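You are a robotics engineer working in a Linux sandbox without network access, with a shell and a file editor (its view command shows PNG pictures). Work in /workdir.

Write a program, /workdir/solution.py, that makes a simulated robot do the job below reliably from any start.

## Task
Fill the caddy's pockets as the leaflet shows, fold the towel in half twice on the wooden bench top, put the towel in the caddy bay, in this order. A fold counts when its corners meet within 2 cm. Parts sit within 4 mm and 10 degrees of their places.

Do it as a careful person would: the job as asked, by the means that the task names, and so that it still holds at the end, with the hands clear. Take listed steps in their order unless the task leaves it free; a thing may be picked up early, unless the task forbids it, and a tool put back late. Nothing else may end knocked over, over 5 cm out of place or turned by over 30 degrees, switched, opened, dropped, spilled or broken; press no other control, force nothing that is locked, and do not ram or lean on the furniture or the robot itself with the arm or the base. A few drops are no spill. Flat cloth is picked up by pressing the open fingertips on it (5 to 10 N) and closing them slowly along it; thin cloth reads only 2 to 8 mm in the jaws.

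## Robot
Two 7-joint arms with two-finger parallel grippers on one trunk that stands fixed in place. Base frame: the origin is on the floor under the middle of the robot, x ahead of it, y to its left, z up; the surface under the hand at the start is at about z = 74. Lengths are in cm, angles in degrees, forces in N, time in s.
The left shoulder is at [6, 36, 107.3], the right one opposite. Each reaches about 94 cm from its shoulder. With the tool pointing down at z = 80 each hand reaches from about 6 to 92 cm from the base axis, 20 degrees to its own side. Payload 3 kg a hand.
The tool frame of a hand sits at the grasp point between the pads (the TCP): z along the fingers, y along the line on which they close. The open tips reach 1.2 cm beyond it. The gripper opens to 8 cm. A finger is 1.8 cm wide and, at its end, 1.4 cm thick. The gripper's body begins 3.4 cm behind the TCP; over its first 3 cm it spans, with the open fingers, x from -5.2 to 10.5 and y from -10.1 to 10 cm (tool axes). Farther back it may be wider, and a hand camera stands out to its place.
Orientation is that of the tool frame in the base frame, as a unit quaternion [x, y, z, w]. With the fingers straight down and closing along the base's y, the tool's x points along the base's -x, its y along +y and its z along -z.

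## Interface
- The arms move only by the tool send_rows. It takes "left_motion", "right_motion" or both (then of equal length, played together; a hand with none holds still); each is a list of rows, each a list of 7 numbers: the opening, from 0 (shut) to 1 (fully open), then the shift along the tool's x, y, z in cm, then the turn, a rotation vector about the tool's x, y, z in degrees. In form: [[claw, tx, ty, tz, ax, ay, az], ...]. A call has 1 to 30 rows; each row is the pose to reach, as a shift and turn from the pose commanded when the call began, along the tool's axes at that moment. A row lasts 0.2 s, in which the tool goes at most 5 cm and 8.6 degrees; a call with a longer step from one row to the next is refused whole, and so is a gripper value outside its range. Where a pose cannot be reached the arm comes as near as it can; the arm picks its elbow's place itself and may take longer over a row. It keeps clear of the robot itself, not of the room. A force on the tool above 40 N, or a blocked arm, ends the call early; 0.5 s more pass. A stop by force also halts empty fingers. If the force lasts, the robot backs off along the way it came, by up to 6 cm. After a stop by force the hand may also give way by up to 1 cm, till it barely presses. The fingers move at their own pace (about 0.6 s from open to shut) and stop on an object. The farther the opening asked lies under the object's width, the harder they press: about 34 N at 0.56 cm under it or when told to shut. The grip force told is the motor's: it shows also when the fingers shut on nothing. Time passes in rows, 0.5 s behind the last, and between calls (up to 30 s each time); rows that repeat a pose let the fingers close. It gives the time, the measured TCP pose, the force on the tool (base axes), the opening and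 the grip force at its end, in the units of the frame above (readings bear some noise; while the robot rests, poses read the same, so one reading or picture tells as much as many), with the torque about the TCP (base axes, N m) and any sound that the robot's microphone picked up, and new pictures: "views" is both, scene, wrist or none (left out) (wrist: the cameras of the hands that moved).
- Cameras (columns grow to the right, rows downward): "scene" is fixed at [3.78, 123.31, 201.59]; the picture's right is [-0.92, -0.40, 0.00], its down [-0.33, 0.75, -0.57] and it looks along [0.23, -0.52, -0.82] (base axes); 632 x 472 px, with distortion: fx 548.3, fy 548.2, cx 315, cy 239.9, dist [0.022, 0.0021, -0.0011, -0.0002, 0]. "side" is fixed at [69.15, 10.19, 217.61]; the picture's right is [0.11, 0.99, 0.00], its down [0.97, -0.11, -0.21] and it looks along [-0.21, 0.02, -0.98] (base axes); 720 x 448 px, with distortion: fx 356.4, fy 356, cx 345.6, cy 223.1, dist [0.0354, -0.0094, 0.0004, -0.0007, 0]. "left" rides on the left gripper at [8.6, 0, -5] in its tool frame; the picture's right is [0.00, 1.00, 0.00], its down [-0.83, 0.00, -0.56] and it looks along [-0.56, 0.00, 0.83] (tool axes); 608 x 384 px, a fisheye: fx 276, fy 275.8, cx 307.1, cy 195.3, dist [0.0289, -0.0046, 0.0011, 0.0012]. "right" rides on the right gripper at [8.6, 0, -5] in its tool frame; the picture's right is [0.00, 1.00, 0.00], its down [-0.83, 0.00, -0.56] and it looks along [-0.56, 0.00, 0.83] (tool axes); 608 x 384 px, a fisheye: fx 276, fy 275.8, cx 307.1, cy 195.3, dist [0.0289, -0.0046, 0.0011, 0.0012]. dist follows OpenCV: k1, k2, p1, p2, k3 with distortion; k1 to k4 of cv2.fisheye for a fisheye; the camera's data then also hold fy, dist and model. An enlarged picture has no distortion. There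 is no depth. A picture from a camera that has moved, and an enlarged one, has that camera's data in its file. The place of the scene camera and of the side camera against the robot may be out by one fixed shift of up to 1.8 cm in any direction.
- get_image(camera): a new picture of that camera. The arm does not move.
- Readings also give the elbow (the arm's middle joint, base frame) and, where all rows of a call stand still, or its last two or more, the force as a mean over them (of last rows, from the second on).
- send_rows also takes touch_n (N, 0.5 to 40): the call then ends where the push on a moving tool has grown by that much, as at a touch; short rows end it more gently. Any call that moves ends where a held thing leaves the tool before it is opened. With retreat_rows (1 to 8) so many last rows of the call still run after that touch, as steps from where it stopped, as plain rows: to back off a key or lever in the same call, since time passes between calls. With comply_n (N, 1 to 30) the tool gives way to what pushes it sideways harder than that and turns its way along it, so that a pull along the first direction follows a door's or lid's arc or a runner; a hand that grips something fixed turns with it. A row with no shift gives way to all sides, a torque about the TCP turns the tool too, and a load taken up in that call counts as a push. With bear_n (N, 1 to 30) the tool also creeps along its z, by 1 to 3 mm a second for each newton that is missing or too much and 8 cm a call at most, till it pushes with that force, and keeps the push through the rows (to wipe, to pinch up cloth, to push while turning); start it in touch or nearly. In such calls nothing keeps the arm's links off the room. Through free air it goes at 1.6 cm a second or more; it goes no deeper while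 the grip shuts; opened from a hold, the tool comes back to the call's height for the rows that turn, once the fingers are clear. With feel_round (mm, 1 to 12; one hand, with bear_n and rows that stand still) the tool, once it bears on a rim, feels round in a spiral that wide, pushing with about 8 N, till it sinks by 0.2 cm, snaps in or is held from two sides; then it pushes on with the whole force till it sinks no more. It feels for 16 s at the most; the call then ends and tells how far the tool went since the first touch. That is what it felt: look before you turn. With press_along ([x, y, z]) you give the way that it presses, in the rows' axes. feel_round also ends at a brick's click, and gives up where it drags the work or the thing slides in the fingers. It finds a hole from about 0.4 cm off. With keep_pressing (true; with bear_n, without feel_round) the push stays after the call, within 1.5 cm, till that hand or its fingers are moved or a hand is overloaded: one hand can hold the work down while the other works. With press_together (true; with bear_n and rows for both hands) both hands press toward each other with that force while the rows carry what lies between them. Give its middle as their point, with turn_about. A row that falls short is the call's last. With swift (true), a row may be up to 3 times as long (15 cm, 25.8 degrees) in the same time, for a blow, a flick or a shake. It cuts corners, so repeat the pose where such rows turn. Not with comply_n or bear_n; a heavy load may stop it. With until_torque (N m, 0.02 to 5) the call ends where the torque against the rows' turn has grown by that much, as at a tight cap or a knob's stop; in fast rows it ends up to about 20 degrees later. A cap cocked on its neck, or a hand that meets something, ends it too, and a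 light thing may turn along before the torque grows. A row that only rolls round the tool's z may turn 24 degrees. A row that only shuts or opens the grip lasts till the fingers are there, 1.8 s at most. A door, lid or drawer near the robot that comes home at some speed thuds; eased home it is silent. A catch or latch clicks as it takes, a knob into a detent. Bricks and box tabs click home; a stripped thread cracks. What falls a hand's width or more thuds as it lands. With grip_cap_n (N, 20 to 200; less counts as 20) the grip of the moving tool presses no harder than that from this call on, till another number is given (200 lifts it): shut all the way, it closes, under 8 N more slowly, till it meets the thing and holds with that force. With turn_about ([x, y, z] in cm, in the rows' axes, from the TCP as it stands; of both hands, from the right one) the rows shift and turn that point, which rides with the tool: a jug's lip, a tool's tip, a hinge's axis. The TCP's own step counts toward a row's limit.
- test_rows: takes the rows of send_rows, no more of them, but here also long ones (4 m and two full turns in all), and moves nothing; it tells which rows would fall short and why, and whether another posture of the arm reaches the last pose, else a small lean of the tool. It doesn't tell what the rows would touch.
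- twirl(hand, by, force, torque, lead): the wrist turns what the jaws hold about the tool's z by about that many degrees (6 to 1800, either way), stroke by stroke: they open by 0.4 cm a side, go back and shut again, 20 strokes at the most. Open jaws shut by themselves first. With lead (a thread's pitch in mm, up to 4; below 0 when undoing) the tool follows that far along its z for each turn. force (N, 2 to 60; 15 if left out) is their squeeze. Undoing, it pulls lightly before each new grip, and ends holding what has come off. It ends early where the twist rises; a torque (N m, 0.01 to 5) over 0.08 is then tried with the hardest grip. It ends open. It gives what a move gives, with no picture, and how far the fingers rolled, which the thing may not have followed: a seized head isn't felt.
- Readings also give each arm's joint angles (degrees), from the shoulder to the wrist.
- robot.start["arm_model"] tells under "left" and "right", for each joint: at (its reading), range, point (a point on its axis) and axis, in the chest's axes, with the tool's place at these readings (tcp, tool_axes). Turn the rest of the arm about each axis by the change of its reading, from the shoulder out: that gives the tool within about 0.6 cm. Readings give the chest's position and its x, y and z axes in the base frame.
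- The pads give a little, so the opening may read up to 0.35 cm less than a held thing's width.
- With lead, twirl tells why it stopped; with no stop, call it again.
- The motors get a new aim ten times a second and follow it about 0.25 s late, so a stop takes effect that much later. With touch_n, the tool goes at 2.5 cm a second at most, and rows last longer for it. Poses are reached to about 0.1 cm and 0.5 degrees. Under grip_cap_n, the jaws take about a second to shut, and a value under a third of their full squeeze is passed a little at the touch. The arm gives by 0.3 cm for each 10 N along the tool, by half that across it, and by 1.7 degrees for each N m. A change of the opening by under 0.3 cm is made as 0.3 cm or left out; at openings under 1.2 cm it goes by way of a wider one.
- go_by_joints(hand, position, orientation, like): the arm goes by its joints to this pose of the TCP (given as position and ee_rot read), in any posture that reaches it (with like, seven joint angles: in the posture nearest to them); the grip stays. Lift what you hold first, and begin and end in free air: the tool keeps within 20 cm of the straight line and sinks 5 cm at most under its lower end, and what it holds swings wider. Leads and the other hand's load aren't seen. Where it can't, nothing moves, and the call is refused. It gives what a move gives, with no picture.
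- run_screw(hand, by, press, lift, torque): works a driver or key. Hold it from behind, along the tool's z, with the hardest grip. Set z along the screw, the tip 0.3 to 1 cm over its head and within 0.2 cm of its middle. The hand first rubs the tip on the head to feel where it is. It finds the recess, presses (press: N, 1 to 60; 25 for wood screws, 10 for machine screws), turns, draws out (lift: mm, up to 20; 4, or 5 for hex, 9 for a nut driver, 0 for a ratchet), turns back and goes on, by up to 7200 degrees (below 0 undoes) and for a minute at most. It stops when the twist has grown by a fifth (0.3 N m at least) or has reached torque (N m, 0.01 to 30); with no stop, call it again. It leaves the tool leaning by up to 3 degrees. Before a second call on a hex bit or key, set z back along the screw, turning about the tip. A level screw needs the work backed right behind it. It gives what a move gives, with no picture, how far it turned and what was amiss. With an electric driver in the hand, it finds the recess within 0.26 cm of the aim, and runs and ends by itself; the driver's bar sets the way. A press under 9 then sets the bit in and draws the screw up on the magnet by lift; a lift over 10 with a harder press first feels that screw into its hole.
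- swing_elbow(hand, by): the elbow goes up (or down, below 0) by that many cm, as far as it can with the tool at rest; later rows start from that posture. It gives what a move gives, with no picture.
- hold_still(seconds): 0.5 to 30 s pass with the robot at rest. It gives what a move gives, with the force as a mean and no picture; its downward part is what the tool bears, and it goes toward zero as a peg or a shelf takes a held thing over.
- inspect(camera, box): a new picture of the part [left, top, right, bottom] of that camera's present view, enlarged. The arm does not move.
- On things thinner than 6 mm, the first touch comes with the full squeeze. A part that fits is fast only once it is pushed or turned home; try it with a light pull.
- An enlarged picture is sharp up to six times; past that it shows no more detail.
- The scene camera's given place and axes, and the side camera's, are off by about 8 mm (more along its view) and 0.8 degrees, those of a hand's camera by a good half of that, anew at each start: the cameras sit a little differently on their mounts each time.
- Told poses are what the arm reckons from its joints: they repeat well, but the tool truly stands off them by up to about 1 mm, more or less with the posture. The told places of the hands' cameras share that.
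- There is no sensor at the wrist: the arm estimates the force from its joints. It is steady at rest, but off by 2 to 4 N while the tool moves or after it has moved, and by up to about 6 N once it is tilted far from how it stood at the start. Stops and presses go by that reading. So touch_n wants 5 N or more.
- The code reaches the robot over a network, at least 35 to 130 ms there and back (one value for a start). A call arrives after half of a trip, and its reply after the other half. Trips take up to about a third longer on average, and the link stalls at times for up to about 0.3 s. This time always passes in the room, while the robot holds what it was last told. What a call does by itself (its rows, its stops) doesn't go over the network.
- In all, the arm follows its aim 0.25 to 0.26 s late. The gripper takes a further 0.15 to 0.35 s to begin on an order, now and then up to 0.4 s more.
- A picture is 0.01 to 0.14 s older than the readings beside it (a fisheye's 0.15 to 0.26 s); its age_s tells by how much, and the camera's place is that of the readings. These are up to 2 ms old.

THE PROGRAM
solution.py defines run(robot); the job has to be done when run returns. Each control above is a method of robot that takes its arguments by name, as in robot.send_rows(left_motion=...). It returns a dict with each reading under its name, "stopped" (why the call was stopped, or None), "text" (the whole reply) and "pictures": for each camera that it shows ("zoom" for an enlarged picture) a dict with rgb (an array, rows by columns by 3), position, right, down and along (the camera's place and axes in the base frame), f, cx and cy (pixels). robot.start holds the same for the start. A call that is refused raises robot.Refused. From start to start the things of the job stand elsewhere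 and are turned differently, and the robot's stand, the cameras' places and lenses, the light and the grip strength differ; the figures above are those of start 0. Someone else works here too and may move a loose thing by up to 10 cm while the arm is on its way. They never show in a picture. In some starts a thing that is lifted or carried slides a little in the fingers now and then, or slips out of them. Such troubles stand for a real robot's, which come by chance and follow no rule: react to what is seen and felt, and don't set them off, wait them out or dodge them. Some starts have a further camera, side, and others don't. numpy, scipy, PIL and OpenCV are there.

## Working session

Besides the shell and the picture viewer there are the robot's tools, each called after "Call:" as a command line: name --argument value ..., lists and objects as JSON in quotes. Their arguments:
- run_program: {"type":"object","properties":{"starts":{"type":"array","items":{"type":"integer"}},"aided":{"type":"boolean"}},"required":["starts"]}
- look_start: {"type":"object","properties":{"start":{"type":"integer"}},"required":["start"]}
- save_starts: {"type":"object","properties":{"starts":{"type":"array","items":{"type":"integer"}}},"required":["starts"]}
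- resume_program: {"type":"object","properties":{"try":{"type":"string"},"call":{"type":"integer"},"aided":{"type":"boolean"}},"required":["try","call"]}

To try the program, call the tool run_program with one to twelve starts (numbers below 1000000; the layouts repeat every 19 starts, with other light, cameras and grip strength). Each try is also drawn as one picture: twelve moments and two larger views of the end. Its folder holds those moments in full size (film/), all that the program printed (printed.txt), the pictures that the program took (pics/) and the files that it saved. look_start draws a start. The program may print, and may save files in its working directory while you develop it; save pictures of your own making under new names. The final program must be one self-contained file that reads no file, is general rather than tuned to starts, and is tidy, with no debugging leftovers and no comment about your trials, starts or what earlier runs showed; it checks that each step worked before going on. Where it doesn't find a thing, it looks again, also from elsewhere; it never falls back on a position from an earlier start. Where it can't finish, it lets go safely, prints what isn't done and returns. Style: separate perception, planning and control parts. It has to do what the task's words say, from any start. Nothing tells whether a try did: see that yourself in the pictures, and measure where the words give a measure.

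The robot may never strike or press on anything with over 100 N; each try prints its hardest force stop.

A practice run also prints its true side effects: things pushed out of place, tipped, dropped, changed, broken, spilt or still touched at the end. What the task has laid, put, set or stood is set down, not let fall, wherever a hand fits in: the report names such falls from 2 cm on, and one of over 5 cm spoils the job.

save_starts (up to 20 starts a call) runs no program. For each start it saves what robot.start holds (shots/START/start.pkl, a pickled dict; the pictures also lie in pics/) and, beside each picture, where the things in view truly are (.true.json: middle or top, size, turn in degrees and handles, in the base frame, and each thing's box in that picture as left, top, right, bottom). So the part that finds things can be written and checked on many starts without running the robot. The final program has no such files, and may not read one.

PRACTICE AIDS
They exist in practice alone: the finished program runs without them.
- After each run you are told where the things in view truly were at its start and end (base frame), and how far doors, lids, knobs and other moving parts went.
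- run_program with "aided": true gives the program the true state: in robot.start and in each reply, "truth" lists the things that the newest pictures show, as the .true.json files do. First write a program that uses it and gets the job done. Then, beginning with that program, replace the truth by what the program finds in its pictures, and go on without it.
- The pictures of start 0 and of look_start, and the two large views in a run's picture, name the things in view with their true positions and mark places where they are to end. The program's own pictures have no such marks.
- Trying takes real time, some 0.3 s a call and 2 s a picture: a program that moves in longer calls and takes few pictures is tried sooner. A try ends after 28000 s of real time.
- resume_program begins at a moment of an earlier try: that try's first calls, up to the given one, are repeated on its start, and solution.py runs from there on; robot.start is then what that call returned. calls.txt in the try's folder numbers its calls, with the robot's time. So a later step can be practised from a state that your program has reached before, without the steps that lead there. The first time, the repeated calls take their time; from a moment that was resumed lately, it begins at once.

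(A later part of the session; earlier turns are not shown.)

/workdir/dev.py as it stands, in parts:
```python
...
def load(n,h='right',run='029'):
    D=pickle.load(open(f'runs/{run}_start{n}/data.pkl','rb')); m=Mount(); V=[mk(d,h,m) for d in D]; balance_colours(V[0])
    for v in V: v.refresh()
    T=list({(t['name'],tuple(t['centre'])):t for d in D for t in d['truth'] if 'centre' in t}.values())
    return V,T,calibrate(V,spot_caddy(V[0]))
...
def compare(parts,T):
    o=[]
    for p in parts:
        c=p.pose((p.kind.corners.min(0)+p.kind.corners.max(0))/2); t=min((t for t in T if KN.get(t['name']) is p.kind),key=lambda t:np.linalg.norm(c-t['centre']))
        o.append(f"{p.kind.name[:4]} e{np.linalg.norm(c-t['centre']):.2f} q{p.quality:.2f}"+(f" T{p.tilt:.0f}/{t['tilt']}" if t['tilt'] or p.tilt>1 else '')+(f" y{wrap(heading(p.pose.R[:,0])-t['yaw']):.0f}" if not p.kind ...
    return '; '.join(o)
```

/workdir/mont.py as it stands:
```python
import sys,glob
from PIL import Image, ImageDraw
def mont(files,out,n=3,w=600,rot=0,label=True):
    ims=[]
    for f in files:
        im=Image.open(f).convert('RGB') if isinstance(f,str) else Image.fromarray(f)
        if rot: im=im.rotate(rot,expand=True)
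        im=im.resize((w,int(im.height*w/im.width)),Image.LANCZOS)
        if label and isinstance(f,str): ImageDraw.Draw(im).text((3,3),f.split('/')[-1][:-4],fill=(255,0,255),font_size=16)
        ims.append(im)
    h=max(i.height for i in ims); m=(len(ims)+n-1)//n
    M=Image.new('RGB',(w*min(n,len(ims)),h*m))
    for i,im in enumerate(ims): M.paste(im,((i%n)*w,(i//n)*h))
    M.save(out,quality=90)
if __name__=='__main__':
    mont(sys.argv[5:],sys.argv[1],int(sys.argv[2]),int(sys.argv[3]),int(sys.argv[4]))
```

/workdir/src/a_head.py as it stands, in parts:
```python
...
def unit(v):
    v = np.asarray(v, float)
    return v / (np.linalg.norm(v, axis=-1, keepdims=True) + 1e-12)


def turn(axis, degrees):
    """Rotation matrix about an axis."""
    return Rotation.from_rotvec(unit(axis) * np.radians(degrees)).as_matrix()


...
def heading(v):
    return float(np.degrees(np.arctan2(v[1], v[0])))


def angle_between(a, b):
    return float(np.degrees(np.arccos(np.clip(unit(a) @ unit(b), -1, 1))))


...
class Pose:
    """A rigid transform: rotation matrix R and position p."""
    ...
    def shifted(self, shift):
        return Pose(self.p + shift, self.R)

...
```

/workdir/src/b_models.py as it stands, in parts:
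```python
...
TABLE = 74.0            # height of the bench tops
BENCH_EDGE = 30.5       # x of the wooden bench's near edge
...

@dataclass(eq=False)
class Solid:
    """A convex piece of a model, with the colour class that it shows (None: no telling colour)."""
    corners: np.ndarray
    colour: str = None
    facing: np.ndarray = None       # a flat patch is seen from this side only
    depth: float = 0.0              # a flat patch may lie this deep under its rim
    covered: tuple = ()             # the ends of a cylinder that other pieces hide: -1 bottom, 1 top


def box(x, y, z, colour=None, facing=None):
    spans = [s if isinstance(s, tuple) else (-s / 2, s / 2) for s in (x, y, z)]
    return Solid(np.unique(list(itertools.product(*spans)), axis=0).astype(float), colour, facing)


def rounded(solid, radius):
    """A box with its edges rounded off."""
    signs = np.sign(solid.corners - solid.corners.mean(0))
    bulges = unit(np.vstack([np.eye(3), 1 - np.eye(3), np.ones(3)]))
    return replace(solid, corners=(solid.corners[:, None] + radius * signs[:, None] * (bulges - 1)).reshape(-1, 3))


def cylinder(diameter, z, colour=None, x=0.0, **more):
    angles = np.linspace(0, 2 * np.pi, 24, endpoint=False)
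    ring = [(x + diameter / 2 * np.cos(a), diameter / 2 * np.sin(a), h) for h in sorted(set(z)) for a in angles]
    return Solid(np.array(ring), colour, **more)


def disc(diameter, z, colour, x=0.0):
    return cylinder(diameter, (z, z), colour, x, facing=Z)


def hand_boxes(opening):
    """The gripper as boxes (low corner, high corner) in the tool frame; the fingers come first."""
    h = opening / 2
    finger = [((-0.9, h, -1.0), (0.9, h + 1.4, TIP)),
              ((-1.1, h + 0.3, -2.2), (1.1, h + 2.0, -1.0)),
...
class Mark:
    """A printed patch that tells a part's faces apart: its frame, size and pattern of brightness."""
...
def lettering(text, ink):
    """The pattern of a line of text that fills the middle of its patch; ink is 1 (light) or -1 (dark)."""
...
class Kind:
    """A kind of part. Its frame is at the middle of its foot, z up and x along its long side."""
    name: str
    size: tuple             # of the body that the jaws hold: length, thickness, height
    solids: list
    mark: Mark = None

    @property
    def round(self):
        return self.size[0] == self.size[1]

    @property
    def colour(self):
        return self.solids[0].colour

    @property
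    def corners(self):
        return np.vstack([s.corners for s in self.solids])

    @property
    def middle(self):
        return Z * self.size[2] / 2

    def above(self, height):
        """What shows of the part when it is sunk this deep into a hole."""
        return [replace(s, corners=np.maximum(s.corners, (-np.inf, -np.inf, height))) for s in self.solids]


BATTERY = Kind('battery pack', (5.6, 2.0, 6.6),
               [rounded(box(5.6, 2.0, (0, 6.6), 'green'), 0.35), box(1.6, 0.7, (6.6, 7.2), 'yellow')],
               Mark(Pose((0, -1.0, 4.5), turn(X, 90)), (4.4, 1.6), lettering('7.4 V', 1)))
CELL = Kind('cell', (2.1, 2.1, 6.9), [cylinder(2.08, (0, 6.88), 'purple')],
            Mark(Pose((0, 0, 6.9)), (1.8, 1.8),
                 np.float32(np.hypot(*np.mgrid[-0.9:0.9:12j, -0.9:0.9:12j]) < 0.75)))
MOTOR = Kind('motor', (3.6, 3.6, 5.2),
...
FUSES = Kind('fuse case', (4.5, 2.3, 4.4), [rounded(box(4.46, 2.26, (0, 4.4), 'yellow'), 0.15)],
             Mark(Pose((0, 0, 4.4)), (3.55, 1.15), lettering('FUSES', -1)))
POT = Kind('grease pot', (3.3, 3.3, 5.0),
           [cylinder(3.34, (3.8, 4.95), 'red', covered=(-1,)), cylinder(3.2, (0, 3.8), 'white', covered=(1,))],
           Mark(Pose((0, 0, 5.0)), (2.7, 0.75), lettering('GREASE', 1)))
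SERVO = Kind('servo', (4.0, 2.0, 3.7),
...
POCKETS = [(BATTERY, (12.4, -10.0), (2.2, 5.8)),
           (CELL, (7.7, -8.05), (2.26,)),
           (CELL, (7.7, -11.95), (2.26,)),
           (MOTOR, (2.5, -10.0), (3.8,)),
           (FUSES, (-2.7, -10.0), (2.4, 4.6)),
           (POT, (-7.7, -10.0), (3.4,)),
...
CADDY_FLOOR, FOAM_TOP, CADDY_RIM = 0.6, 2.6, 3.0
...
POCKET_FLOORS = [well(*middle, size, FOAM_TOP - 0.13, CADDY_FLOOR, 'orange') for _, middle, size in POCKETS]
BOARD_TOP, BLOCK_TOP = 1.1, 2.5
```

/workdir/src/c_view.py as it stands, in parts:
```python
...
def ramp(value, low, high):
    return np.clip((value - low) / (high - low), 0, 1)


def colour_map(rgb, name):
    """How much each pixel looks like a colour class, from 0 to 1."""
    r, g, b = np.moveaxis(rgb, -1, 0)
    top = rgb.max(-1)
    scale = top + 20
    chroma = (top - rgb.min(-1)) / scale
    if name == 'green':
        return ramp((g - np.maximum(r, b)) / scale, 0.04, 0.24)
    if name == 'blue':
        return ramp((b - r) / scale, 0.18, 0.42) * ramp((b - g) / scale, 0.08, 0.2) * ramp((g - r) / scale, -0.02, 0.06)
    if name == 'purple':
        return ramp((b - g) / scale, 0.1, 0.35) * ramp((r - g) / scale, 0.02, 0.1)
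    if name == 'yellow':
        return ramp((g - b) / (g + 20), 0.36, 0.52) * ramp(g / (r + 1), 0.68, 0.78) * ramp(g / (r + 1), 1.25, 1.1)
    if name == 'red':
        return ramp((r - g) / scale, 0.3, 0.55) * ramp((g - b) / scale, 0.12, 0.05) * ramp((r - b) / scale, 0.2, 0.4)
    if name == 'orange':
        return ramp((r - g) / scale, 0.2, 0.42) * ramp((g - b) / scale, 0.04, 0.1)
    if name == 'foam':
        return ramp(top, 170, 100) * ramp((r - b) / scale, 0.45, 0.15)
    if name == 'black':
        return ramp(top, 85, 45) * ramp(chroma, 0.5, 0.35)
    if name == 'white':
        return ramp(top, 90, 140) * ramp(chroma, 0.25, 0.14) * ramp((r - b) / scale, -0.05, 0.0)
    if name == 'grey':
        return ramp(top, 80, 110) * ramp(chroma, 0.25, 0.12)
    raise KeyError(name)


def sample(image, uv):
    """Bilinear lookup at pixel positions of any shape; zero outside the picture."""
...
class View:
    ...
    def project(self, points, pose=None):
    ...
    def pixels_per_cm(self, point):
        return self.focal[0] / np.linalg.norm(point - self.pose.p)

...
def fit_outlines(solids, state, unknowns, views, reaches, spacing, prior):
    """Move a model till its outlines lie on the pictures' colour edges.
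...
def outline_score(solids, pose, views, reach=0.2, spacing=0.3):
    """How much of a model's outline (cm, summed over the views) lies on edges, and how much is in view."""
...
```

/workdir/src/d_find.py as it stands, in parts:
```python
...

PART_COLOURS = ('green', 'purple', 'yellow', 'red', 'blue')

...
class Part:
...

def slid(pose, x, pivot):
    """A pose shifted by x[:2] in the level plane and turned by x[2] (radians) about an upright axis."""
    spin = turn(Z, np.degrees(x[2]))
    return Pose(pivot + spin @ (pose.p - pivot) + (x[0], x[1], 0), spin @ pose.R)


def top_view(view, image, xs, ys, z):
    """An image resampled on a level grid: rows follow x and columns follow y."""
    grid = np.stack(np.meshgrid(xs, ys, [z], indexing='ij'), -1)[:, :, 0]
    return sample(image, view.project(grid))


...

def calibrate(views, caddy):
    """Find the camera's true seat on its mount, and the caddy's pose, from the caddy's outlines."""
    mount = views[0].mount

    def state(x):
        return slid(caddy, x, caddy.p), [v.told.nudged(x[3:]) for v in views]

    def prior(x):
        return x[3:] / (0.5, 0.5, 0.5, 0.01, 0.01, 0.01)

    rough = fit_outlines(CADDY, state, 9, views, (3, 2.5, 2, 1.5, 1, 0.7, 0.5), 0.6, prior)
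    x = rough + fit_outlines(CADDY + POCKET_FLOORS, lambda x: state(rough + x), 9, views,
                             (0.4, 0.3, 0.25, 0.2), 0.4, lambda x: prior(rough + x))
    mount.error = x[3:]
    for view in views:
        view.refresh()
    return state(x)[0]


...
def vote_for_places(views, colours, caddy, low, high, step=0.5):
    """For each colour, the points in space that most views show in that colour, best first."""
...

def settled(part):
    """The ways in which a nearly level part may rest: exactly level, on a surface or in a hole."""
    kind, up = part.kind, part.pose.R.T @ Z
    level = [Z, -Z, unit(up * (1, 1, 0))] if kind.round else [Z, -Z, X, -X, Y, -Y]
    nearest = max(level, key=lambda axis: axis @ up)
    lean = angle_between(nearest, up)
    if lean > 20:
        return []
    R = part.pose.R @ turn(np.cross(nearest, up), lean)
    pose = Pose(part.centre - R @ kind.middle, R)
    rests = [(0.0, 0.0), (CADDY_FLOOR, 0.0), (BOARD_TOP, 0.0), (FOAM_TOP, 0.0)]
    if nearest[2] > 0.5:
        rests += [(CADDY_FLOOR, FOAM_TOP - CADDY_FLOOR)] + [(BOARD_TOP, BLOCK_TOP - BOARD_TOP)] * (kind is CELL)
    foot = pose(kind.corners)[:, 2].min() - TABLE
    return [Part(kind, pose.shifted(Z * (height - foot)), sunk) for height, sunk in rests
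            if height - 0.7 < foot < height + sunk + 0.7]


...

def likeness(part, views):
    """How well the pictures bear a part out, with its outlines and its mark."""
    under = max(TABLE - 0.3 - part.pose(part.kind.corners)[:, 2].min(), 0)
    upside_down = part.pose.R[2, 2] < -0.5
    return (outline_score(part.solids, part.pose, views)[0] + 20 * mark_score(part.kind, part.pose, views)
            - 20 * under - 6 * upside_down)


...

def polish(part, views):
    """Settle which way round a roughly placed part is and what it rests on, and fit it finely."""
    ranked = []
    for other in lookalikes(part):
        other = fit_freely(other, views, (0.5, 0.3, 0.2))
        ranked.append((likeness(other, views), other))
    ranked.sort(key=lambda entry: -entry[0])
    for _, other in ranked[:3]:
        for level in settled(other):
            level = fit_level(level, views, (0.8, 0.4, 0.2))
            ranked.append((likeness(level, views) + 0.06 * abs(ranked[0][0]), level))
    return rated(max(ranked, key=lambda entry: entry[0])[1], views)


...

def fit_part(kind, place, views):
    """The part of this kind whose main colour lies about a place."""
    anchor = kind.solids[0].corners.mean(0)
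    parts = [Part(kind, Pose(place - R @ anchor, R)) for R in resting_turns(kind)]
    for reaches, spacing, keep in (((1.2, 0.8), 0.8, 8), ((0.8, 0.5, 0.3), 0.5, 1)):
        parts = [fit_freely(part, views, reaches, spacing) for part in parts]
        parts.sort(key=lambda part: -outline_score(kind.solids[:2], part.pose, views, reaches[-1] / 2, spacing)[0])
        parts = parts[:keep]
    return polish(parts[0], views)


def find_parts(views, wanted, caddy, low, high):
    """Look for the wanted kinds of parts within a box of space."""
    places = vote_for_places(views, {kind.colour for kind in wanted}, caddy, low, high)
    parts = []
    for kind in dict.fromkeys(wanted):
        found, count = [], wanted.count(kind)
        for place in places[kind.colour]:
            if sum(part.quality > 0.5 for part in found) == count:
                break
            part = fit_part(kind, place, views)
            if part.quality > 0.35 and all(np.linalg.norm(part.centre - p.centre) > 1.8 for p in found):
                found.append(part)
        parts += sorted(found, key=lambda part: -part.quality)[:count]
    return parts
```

View /workdir/v/z.jpg

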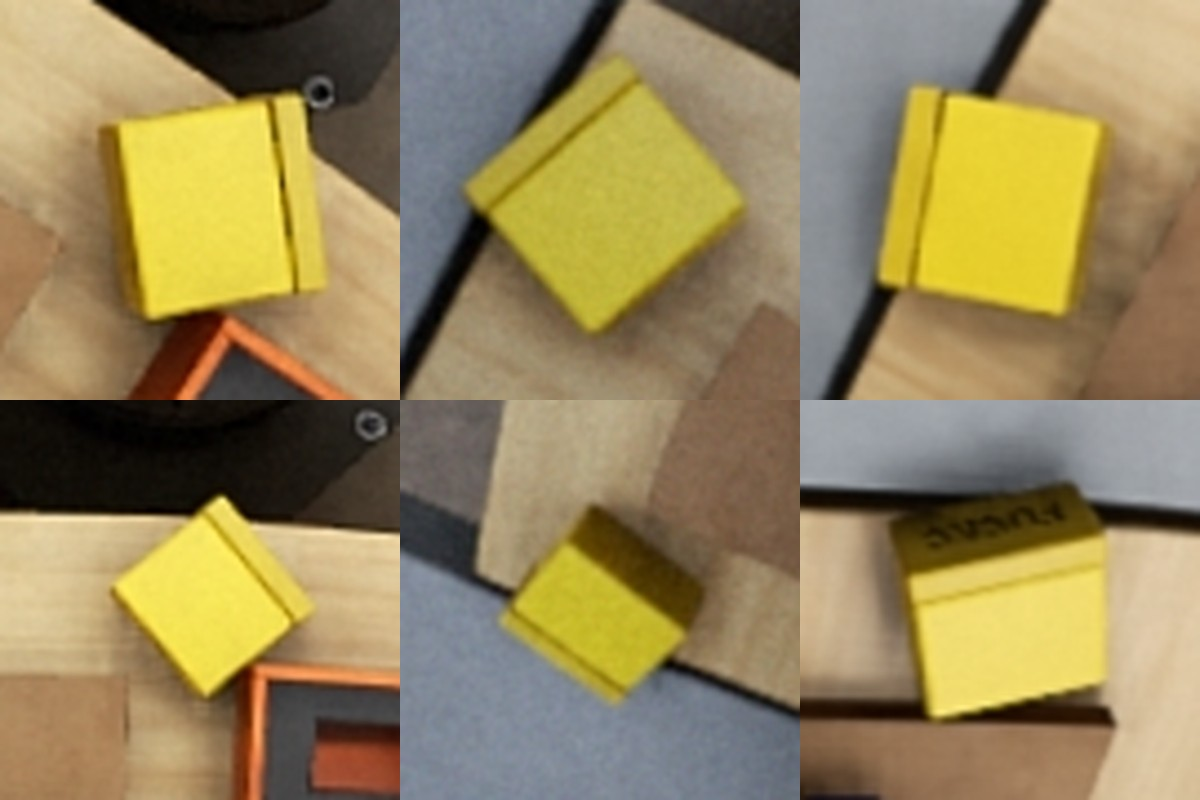

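```bash
cd /workdir; python - <<'E'
import re
p='src/b_models.py'; s=open(p).read()
s=s.replace("    mark: Mark = None\n","    marks: tuple = ()\n")
s=s.replace("""               Mark(Pose((0, -1.0, 4.5), turn(X, 90)), (4.4, 1.6), lettering('7.4 V', 1)))""","""               (Mark(Pose((0, -1.0, 4.5), turn(X, 90)), (4.4, 1.6), lettering('7.4 V', 1)),))""")
s=s.replace("""            Mark(Pose((0, 0, 6.9)), (1.8, 1.8),
                 np.float32(np.hypot(*np.mgrid[-0.9:0.9:12j, -0.9:0.9:12j]) < 0.75)))""","""            (Mark(Pose((0, 0, 6.9)), (1.8, 1.8),
                  np.float32(np.hypot(*np.mgrid[-0.9:0.9:12j, -0.9:0.9:12j]) < 0.75)),))""")
s=s.replace("""             Mark(Pose((0, 0, 4.4)), (3.55, 1.15), lettering('FUSES', -1)))""","""             (Mark(Pose((0, 0, 4.4)), (3.55, 1.15), lettering('FUSES', -1)),
              Mark(Pose((0, -1.13, 3.7), turn(X, 90)), (3.4, 0.7), SEAM),
              Mark(Pose((0, 1.13, 3.7), turn(X, -90)), (3.4, 0.7), SEAM)))""")
s=s.replace("""           Mark(Pose((0, 0, 5.0)), (2.7, 0.75), lettering('GREASE', 1)))""","""           (Mark(Pose((0, 0, 5.0)), (2.7, 0.75), lettering('GREASE', 1)),))""")
s=s.replace("BATTERY = Kind(","SEAM = -np.pad(np.ones((1, 20), np.float32), ((4, 4), (0, 0)))\nBATTERY = Kind(")
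s=s.replace("BOARD_TOP, BLOCK_TOP = 1.1, 2.5\n","""CADDY_BODY = [box(30.6, 28.4, (0, CADDY_FLOOR)), box(30.6, (-14.2, -6.0), (0, FOAM_TOP))]
CADDY_BODY += [box(30.6, (y, y + 0.4), (0, CADDY_RIM)) for y in (-14.2, -6.2, 13.8)]
CADDY_BODY += [box((x, x + 0.4), 28.4, (0, CADDY_RIM)) for x in (-15.3, 14.9)]

# The spares board has a block with two holes for cells at its +x end.
BOARD_TOP, BLOCK_TOP = 1.1, 2.5
BOARD = [box((-14.8, 10.7), 9.0, (0, BOARD_TOP), 'brown'), box((10.7, 14.8), 9.0, (0, BLOCK_TOP))]
BLOCK_HOLES = [(12.4, -2.2), (12.4, 2.2)]

# The leaflet leans back from its foot; its frame is at the right end of the foot.
LEAFLET = [Solid(np.array([(x, y, z) for x, z in ((0, 0), (20, 0), (12, 27), (20, 27)) for y in (0, 43)], float))]
""")
open(p,'w').write(s)

p='src/c_view.py'; s=open(p).read()
s=s.replace("""    raise KeyError(name)""","""    if name == 'brown':
        return band(g / (r + 1), 0.66, 0.72, 0.82, 0.87) * band(b / (g + 1), 0.5, 0.58, 0.85, 0.92) * ramp(r, 50, 80)
    if name == 'wood':
        return band(g / (r + 1), 0.8, 0.85, 0.96, 1.0) * band(b / (g + 1), 0.5, 0.58, 0.85, 0.92) * ramp(r, 60, 100)
    raise KeyError(name)""")
s=s.replace("""def colour_map(""","""def band(value, *steps):
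    return ramp(value, steps[0], steps[1]) * ramp(value, steps[3], steps[2])


def colour_map(""")
open(p,'w').write(s)

p='src/d_find.py'; s=open(p).read()
s=s.replace('''def slid(pose, x, pivot):''','''@dataclass(eq=False)
class Scene:
    """What is known to stand on the benches."""
    caddy: Pose
    board: Pose = None
    leaflet: Pose = None
    bare: np.ndarray = None     # per cell of GROUND: was the bare bench seen there?
    clutter: np.ndarray = None  # per cell of GROUND: does something without a model stand there?
    parts: list = field(default_factory=list)

    def goal(self, pocket):
        """The pose of a pocket's part when it is home."""
        return self.caddy @ Pose((*pocket[1], CADDY_FLOOR), turn(Z, -90))

    def fixtures(self):
        """The things that parts may rest on, as (solid, pose)."""
        return [(s, self.caddy) for s in CADDY_BODY] + [(s, self.board) for s in BOARD if self.board]

    def holes(self, kind):
        """Where a kind of part fits in: the middle of each hole's floor, and its depth."""
        holes = [(self.goal(pocket).p, FOAM_TOP - CADDY_FLOOR) for pocket in POCKETS if pocket[0] is kind]
        if kind is CELL and self.board:
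            holes += [(self.board((*middle, BOARD_TOP)), BLOCK_TOP - BOARD_TOP) for middle in BLOCK_HOLES]
        return holes

    def height_under(self, points):
        """The height of the highest surface under some points."""
        heights = [TABLE]
        for solid, pose in self.fixtures():
            local, low, high = pose.inv()(points)[:, :2], solid.corners.min(0), solid.corners.max(0)
            if ((local > low[:2]) & (local < high[:2])).all(1).any():
                heights.append(TABLE + high[2])
        return max(heights)


def slid(pose, x, pivot):''')
s=s.replace('''PART_COLOURS = (''','''GROUND = np.stack(np.meshgrid(np.arange(22, 90, 0.5), np.arange(-75, 85, 0.5), [TABLE], indexing='ij'), -1)[:, :, 0]
PART_COLOURS = (''')
a=s.index('def top_view'); b=s.index('def calibrate')
s=s[:a]+'''def from_above(view, colour, height=0.0):
    """A colour class resampled on the GROUND grid, at some height over the bench."""
    return sample(view.colour(colour), view.project(GROUND + height * Z))


def on_ground(grid, points):
    """Look up a GROUND grid at some points."""
    return sample(np.float32(grid), (np.asarray(points) - GROUND[0, 0])[..., 1::-1] * 2)


def largest_patch(mask):
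    labels, count = ndimage.label(mask)
    return labels == 1 + np.argmax(np.bincount(labels.ravel())[1:]) if count else mask


def spot_caddy(view):
    """A first pose of the caddy from one picture taken from above, or None."""
    orange, foam = (from_above(view, c, CADDY_RIM) > 0.5 for c in ('orange', 'foam'))
    points = GROUND[largest_patch(ndimage.binary_closing(orange, iterations=2))]
    if len(points) < 1000:
        return None
    middle, _, angle = cv2.minAreaRect(points[:, :2].astype(np.float32))
    strip = np.stack(np.meshgrid(np.arange(-13, 14), np.arange(-13, -6), [0]), -1).reshape(-1, 3)
    return max((Pose((*middle, TABLE), turn(Z, angle + quarter)) for quarter in (0, 90, 180, 270)),
               key=lambda pose: on_ground(foam, pose(strip)).mean())


def find_board(views):
    """The pose of the spares board, or None."""
    brown = np.mean([from_above(v, 'brown', BOARD_TOP) - from_above(v, 'wood', BOARD_TOP) for v in views], axis=0)
    brown[GROUND[..., 0] < BENCH_EDGE + 1] = 0
    offsets = GROUND[:73, :73] - GROUND[36, 36]
    best, board = 100.0, None
    for angle in range(0, 360, 5):
        x, y, _ = np.moveaxis(offsets @ turn(Z, angle), -1, 0)
        pattern = 2.0 * ((abs(x + 2) < 12.8) & (abs(y) < 4.5)) - ((abs(x) < 16) & (abs(y) < 6))
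        score = cv2.filter2D(brown, -1, pattern, borderType=cv2.BORDER_CONSTANT)
        if score.max() > best:
            best, board = score.max(), Pose(GROUND.reshape(-1, 3)[score.argmax()], turn(Z, angle))
    if board is None:
        return None
    cameras = [v.pose for v in views]
    x = fit_outlines(BOARD, lambda x: (slid(board, x, board.p), cameras), 3, views, (1.2, 0.8, 0.5, 0.3), 0.6,
                     lambda x: x * (2, 2, 30))
    return slid(board, x, board.p)


def find_leaflet(views, caddy):
    """The pose of the leaflet behind the caddy, or None."""
    white = np.max([from_above(v, 'white') for v in views], axis=0) > 0.5
    wood = np.max([from_above(v, 'wood') for v in views], axis=0) > 0.5
    behind = (GROUND[..., 0] > caddy.p[0] + 15.5) & (GROUND[..., 1] > caddy.p[1] - 24)
    points = GROUND[largest_patch(ndimage.binary_opening(white & ~wood & behind, iterations=2))]
    if len(points) < 400:
        return None
    front = points[:, 0].min()
    return Pose((front, points[points[:, 0] < front + 10, 1].min(), TABLE))


def map_benches(views, scene):
    """Note where the benches are bare, and where things without a model stand on them."""
    scene.bare = np.max([from_above(v, c) for v in views for c in ('wood', 'grey')], axis=0) > 0.5
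    known = np.zeros(scene.bare.shape, bool)
    for solid, pose in scene.fixtures() + [(s, scene.leaflet) for s in LEAFLET if scene.leaflet]:
        local = pose.inv()(GROUND)[..., :2]
        known |= ((local > solid.corners.min(0)[:2] - 3) & (local < solid.corners.max(0)[:2] + 3)).all(-1)
    for part in scene.parts:
        known |= np.linalg.norm((GROUND - part.centre)[..., :2], axis=-1) < 6
    seen = np.max([sample(v.clear, v.project(GROUND)) for v in views], axis=0) > 0.5
    scene.clutter = ndimage.binary_opening(seen & ~scene.bare & ~known & (GROUND[..., 0] > BENCH_EDGE + 1), iterations=2)


'''+s[b:]
a=s.index('def settled'); b=s.index('def likeness')
s=s[:a]+'''def settled(part, scene):
    """The ways in which a nearly level part may rest: exactly level, on a surface or in a hole."""
    kind, up = part.kind, part.pose.R.T @ Z
    level = [Z, -Z, unit(up * (1, 1, 0))] if kind.round else [Z, -Z, X, -X, Y, -Y]
    nearest = max(level, key=lambda axis: axis @ up)
    lean = angle_between(nearest, up)
    if lean > 20:
        return []
    R = part.pose.R @ turn(np.cross(nearest, up), lean)
    pose = Pose(part.centre - R @ kind.middle, R)
    corners = pose(kind.corners)
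    rests = [(scene.height_under(part.centre + share * (corners - part.centre)), 0.0) for share in (0.0, 0.7)]
    if nearest[2] > 0.5:
        rests += [(floor[2], depth) for floor, depth in scene.holes(kind) if np.linalg.norm((floor - pose.p)[:2]) < 0.8]
    foot = corners[:, 2].min()
    return [Part(kind, pose.shifted(Z * (height - foot)), sunk) for height, sunk in set(rests)
            if height - 1.2 < foot < height + sunk + 1.2]


def mark_score(mark, colour, pose, view):
    """Positive where a picture shows a part's mark in its place, negative where it is missing."""
    frame, (rows, cols) = pose @ mark.frame, mark.pattern.shape
    spare = 2
    u, v = np.meshgrid((np.arange(-spare, cols + spare) + 0.5) / cols - 0.5,
                       0.5 - (np.arange(-spare, rows + spare) + 0.5) / rows)
    uv = view.project(frame(np.stack([u * mark.size[0], v * mark.size[1], 0 * u], -1)))
    facing = frame.R[:, 2] @ unit(view.pose.p - frame.p)
    rgb = sample(view.rgb, uv)
    if facing < 0.3 or sample(view.clear, uv).min() < 0.5 or colour_map(rgb, colour).mean() < 0.2:
        return 0.0      # it is turned away, or something stands before it
    light = rgb[..., 0] + rgb[..., 1]
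    match = cv2.matchTemplate(light, cv2.GaussianBlur(mark.pattern, (0, 0), 0.7), cv2.TM_CCOEFF_NORMED).max()
    strength = ramp(light.std() / light.mean(), 0.02, 0.08)
    return (match * strength - 0.3) * facing * min(view.pixels_per_cm(frame.p) / 10, 3)


'''+s[b:]
s=s.replace('''    return (outline_score(part.solids, part.pose, views)[0] + 20 * mark_score(part.kind, part.pose, views)
            - 20 * under - 6 * upside_down)''','''    marks = sum(mark_score(mark, part.kind.colour, part.pose, view) for mark in part.kind.marks for view in views)
    return outline_score(part.solids, part.pose, views)[0] + 20 * marks - 20 * under - 6 * upside_down''')
s=s.replace("def polish(part, views):","def polish(part, views, scene):").replace("settled(other):","settled(other, scene):")
s=s.replace("def fit_part(kind, place, views):","def fit_part(kind, place, views, scene):").replace("polish(parts[0], views)","polish(parts[0], views, scene)")
a=s.index('def find_parts')
s=s[:a]+'''def find_parts(views, wanted, scene, low, high):
    """Look within a box of space for the wanted kinds of parts, apart from those that the scene has."""
    places = vote_for_places(views, {kind.colour for kind in wanted}, scene.caddy, low, high)
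    parts = []
    for kind in dict.fromkeys(wanted):
        found, count = [], wanted.count(kind)
        for place in places[kind.colour]:
            if sum(part.quality > 0.5 for part in found) == count:
                break
            part = fit_part(kind, place, views, scene)
            if part.quality > 0.35 and all(np.linalg.norm(part.centre - p.centre) > 1.8 for p in found + scene.parts):
                found.append(part)
        parts += sorted(found, key=lambda part: -part.quality)[:count]
    return parts
'''
open(p,'w').write(s)
E
cat >> dev.py <<'E'
def load_scene(n):
    V,T,caddy=load(n); sc=Scene(caddy,find_board(V),find_leaflet(V,caddy)); return V,T,sc
E
cat > t11.py <<'E'
from dev import *
import sys
for n in map(int,sys.argv[1:]):
    V,T,sc=load_scene(n); t=time.time(); caddy=sc.caddy
    sc.parts=find_parts(V,[k for k,_,_ in POCKETS],sc,(29,caddy.p[1]-45,74.3),(76,caddy.p[1]-8,83))
    map_benches(V,sc)
    b=[t for t in T if t['name']=='spares board'][0]
    print(n,'board',(sc.board.p-b['centre'])[:2],round(heading(sc.board.R[:,0])-b['yaw']-90,1),'leaf',sc.leaflet and sc.leaflet.p[:2],f'{time.time()-t:.0f}s',len(sc.parts),compare(sc.parts,T))
    pickle.dump((sc.caddy,sc.board,sc.leaflet,sc.bare,sc.clutter,[(p.kind.name,p.pose,p.sunk) for p in sc.parts]),open(f'v/p{n}.pkl','wb'))
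E
export OMP_NUM_THREADS=1; python t11.py 19 20 21 22 23 24 > v/a.txt 2>&1 & python t11.py 25 27 28 29 31 33 > v/b.txt 2>&1; wait; cat v/a.txt v/b.txt
```

```text
19 board [-4.09 -0.64] 175.8 leaf [69.5  6.5] 29s 7 batt e0.06 q0.84 T90/90 y1; cell e1.28 q0.60 T2/0; cell e1.22 q0.58 T5/0; moto e0.11 q0.70; fuse e0.03 q0.72 y0; grea e0.11 q0.54; serv e0.04 q0.45 y-0
20 board [-4.18 -0.14] 178.2 leaf [70.   2.5] 18s 7 batt e0.09 q0.79 y-0; cell e1.16 q0.52; cell e0.91 q0.47 T4/0; moto e0.11 q0.65; fuse e0.19 q0.66 T88/89 y-0; grea e0.09 q0.58; serv e0.12 q0.52 y-1
21 board [-3.87 -0.15] -179.6 leaf [68.5  2.5] 27s 7 batt e0.20 q0.86 y1; cell e1.25 q0.58 T5/0; cell e1.04 q0.45 T4/0; moto e0.16 q0.67; fuse e0.29 q0.82 y0; grea e0.13 q0.56; serv e0.28 q0.50 T90/90 y1
22 board [-4.26  1.58] -172.0 leaf [70.   0.5] 10s 7 batt e0.05 q0.71 y-1; cell e0.18 q0.88 T90/90; cell e0.13 q0.64 T2/0; moto e0.05 q0.69; fuse e0.16 q0.79 T84/89 y0; grea e0.07 q0.55; serv e0.16 q0.51 T3/0 y-2
23 board [-3.91  1.16] -167.5 leaf [68.   1.5] 24s 7 batt e0.08 q0.88 y-0; cell e0.08 q0.88 T90/90; cell e0.14 q0.87 T90/90; moto e0.07 q0.66; fuse e0.07 q0.83 T1/0 y-1; grea e0.03 q0.53; serv e0.07 q0.49 y0
24 board [-4.13 -0.02] 179.6 leaf [72.  4.] 23s 7 batt e0.06 q0.88 y-0; cell e1.07 q0.50; cell e0.91 q0.48 T3/0; moto e0.06 q0.67; fuse e0.12 q0.82 T16/16 y-1; grea e0.06 q0.48; serv e0.04 q0.49 y-0
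25 board [-4.15 -0.05] 179.9 leaf [68.5  5.5] 10s 7 batt e0.04 q0.86 y0; cell e0.09 q0.77; cell e0.08 q0.70; moto e0.12 q0.74 T90/90; fuse e0.12 q0.83 T90/89 y-1; grea e0.05 q0.58; serv e0.07 q0.51 y0
27 board [-4.13 -0.06] -180.0 leaf [70. -4.] 14s 7 batt e0.07 q0.85 y-0; cell e0.07 q0.67; cell e1.28 q0.60; moto e0.06 q0.66; fuse e0.07 q0.81 y0; grea e0.04 q0.54; serv e0.07 q0.49 y0
28 board [-3.13 -0.89] 177.5 leaf [69.5 18. ] 23s 4 batt e2.64 q0.38 T90/90 y179; cell e3.82 q0.48 T86/90; cell e3.42 q0.44 T50/50; fuse e2.90 q0.49 T5/0 y-3
29 board [-4.22 -0.08] 179.5 leaf [72.   5.5] 20s 7 batt e0.09 q0.84 y1; cell e0.09 q0.85 T46/47; cell e1.02 q0.49 T3/0; moto e0.09 q0.65; fuse e0.08 q0.81 y-0; grea e0.08 q0.75 T90/90; serv e0.13 q0.48 T90/90 y1
31 board [-5.08  1.54] -154.8 leaf [70.5  2.5] 23s 7 batt e0.07 q0.78 y-0; cell e1.11 q0.50 T1/0; cell e0.86 q0.46 T3/0; moto e0.10 q0.50; fuse e0.09 q0.66 y-0; grea e0.05 q0.56; serv e0.07 q0.48 T34/34 y0
33 board [-4.16 -0.03] 180.1 leaf [74.5 -7. ] 15s 7 batt e0.04 q0.78 y1; cell e0.10 q0.87 T48/48; cell e1.07 q0.55 T1/0; moto e0.08 q0.59; fuse e0.11 q0.74 y-0; grea e0.10 q0.54; serv e0.07 q0.46 y-0
```

```bash
cd /workdir; cat > t15.py <<'E'
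from dev import *
ims=[]
for n in (28,23,31):
    V,T,caddy=load(n); print(n,caddy,spot_caddy(V[0]),V[0].mount.error)
    xs=np.arange(72,30,-.1); ys=np.arange(-12,-32,-.1)+caddy.p[1]
    G=np.stack(np.meshgrid(xs,ys,[75.1],indexing='ij'),-1)[:,:,0]
    for k in (0,4,3):
        ims.append(np.uint8(np.clip(sample(V[k].rgb,V[k].project(G)),0,255)))
    b=np.mean([sample(v.colour('brown')-v.colour('wood'),v.project(G)) for v in V],0)
    ims.append(np.dstack([np.uint8(127+127*b)]*3))
mont(ims,'v/z.jpg',6,260)
E
OMP_NUM_THREADS=1 python t15.py
```

```text
28 <[49.91 28.38 74.  ] yaw 88.2 z [0. 0. 1.]> <[53.7  16.64 74.  ] yaw -2.2 z [0. 0. 1.]> [-0.09 -1.    2.42  0.    0.01  0.04]
23 <[50.49  9.   74.  ] yaw 0.1 z [0. 0. 1.]> <[50.5  10.75 74.  ] yaw -0.0 z [0. 0. 1.]> [-0.5  -0.39 -1.   -0.   -0.   -0.  ]
31 <[50.39  9.12 74.  ] yaw 0.2 z [0. 0. 1.]> <[50.25  9.   74.  ] yaw 0.0 z [0. 0. 1.]> [ 0.08 -0.83  0.14 -0.01  0.01 -0.  ]
```

View /workdir/v/z.jpg

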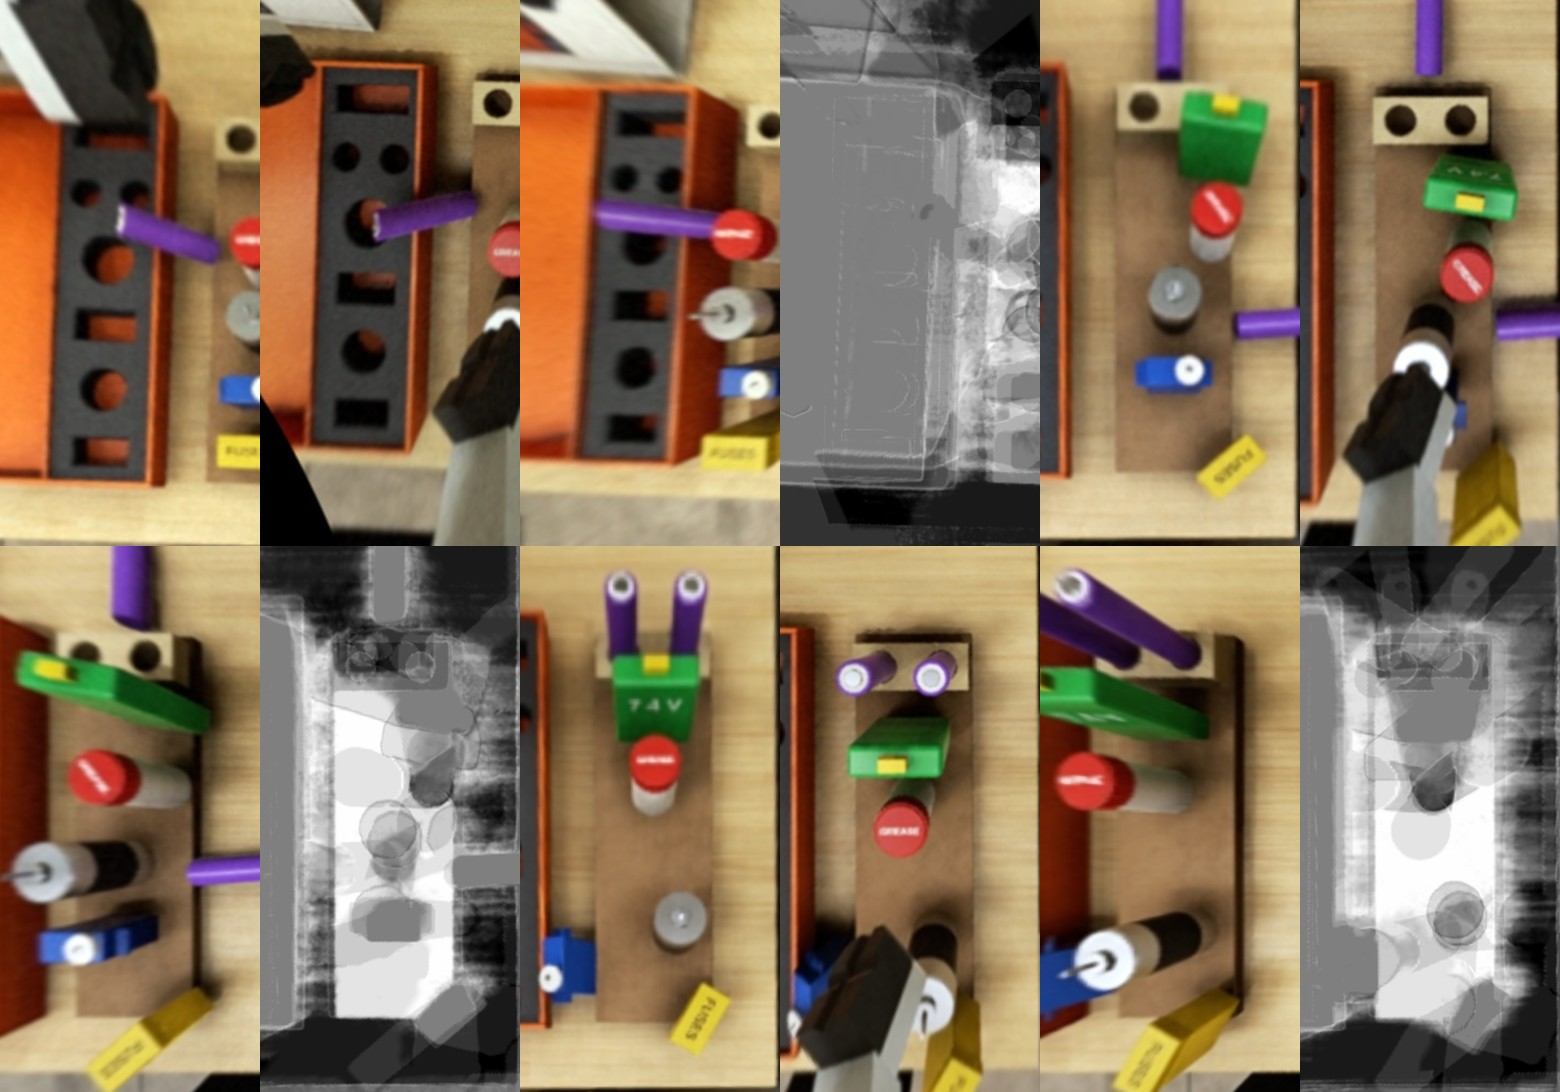

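```bash
cd /workdir; python - <<'E'
p='src/c_view.py'; s=open(p).read()
s=s.replace("band(g / (r + 1), 0.66, 0.72, 0.82, 0.87) * band(b / (g + 1), 0.5, 0.58, 0.85, 0.92) * ramp(r, 50, 80)","band(g / (r + 1), 0.66, 0.72, 0.81, 0.86) * band(b / (g + 1), 0.6, 0.67, 0.85, 0.92) * ramp(r, 50, 80)")
open(p,'w').write(s)
p='src/d_find.py'; s=open(p).read()
a=s.index('def spot_caddy'); b=s.index("    if board is None:")
s=s[:a]+'''def match_pattern(layers, angles, least):
    """The level pose at which some GROUND grids agree best with their patterns (functions of x and y), or None."""
    offsets = GROUND[:97, :97] - GROUND[48, 48]
    best, pose = least, None
    for angle in angles:
        x, y, _ = np.moveaxis(offsets @ turn(Z, angle), -1, 0)
        score = sum(cv2.filter2D(grid, -1, np.float32(pattern(x, y)), borderType=cv2.BORDER_CONSTANT)
                    for grid, pattern in layers) / 4
        if score.max() > best:
            best, pose = score.max(), Pose(GROUND.reshape(-1, 3)[score.argmax()], turn(Z, angle))
    return pose


def spot_caddy(view):
    """A first pose of the caddy from one picture taken from above, or None."""
    def bay(x, y):
        return 2.0 * ((abs(x) < 15.3) & (abs(y) < 14.2)) - ((abs(x) < 17.5) & (abs(y) < 16.5)) - strip(x, y)

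    def strip(x, y):
        return (abs(x) < 14.9) & (abs(y + 10) < 3.8)

    return match_pattern([(from_above(view, 'orange', CADDY_RIM), bay), (from_above(view, 'foam', FOAM_TOP), strip)],
                         range(0, 360, 3), least=300)


def find_board(views, caddy):
    """The pose of the spares board, which lies alongside the caddy, or None."""
    def plate(x, y):
        return 2.0 * ((abs(x + 2) < 12.8) & (abs(y) < 4.5)) - ((abs(x + 2) < 15) & (abs(y) < 6))

    brown = np.mean([from_above(v, 'brown', BOARD_TOP) - from_above(v, 'wood', BOARD_TOP) for v in views], axis=0)
    brown[GROUND[..., 0] < BENCH_EDGE + 1] = 0
    board = match_pattern([(brown, plate)], heading(caddy.R[:, 0]) + np.arange(-30, 31, 2), least=40)
'''+s[b:]
s=s.replace("views, (1.2, 0.8, 0.5, 0.3), 0.6,","views, (0.8, 0.5, 0.3), 0.6,")
open(p,'w').write(s)
E
sed -i 's/find_board(V)/find_board(V,caddy)/' dev.py
export OMP_NUM_THREADS=1; python t11.py 19 20 21 22 23 24 > v/a.txt 2>&1 & python t11.py 25 27 28 29 31 33 > v/b.txt 2>&1; wait; cat v/a.txt v/b.txt
```

```text
19 board [-0.09 -0.1 ] -0.4 leaf [69.5  6.5] 22s 7 batt e0.06 q0.84 T90/90 y1; cell e0.25 q0.68; cell e0.23 q0.68; moto e0.12 q0.70; fuse e0.03 q0.72 y0; grea e0.12 q0.54; serv e0.04 q0.45 y-0
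20 board [-0.1  -0.07] -0.9 leaf [70.   2.5] 9s 7 batt e0.09 q0.79 y-0; cell e0.18 q0.58; cell e0.12 q0.53; moto e0.11 q0.65; fuse e0.19 q0.66 T88/89 y180; grea e0.09 q0.58; serv e0.12 q0.52 y-1
21 board [ 0.23 -0.12] 0.4 leaf [68.5  2.5] 24s 7 batt e0.20 q0.86 y1; cell e0.25 q0.66; cell e0.17 q0.60; moto e0.16 q0.67; fuse e0.29 q0.82 y0; grea e0.13 q0.57; serv e0.28 q0.50 T90/90 y1
22 board [-0.27  1.79] 7.5 leaf [70.   0.5] 10s 7 batt e0.05 q0.71 y-1; cell e0.18 q0.89 T90/90; cell e0.12 q0.64 T2/0; moto e0.05 q0.69; fuse e0.16 q0.79 T84/89 y0; grea e0.07 q0.55; serv e0.16 q0.51 T4/0 y-2
23 board [ 0.02 -0.05] 0.1 leaf [68.   1.5] 16s 7 batt e0.02 q0.88 y0; cell e0.08 q0.87 T90/90; cell e0.14 q0.87 T90/90; moto e0.07 q0.65; fuse e0.04 q0.83 y-1; grea e0.03 q0.54; serv e0.07 q0.49 y0
24 board [-0.03 -0.03] -0.2 leaf [72.  4.] 13s 7 batt e0.06 q0.88 y-0; cell e0.12 q0.55; cell e0.09 q0.51; moto e0.06 q0.67; fuse e0.12 q0.82 T16/16 y-1; grea e0.06 q0.48; serv e0.04 q0.49 y-0
25 board [-0.05 -0.06] -0.1 leaf [68.5  5.5] 11s 7 batt e0.04 q0.86 y0; cell e0.10 q0.77; cell e0.09 q0.70; moto e0.12 q0.73 T90/90; fuse e0.12 q0.83 T90/89 y-1; grea e0.05 q0.58; serv e0.07 q0.51 y0
27 board [-0.02 -0.09] -0.1 leaf [70. -4.] 13s 7 batt e0.07 q0.85 y-0; cell e0.07 q0.67; cell e0.08 q0.67; moto e0.06 q0.66; fuse e0.07 q0.81 y0; grea e0.04 q0.54; serv e0.07 q0.49 y0
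28 board [-0.05 -0.04] 0.1 leaf [70.  13.5] 15s 7 batt e0.04 q0.87 T90/90 y0; cell e0.06 q0.82 T90/90; cell e0.10 q0.80 T49/50; moto e0.11 q0.64; fuse e0.04 q0.82 y0; grea e0.16 q0.44 T4/0; serv e0.05 q0.51 y-1
29 board [-0.09 -0.03] -0.0 leaf [72.   5.5] 11s 7 batt e0.09 q0.84 y1; cell e0.06 q0.86 T46/47; cell e0.13 q0.56; moto e0.09 q0.65; fuse e0.08 q0.81 y-0; grea e0.08 q0.75 T90/90; serv e0.13 q0.48 T90/90 y1
31 board [-0.18 -0.33] -1.7 leaf [70.5  2.5] 26s 7 batt e0.07 q0.79 y-0; cell e1.35 q0.47; cell e1.35 q0.43; moto e0.09 q0.50; fuse e0.09 q0.66 y-0; grea e0.05 q0.56; serv e0.07 q0.48 T34/34 y0
33 board [-0.06 -0.1 ] 0.1 leaf [74.5 -7. ] 19s 7 batt e0.04 q0.78 y1; cell e0.11 q0.86 T48/48; cell e0.11 q0.59; moto e0.08 q0.59; fuse e0.11 q0.74 y-0; grea e0.10 q0.54; serv e0.07 q0.46 y-0
```

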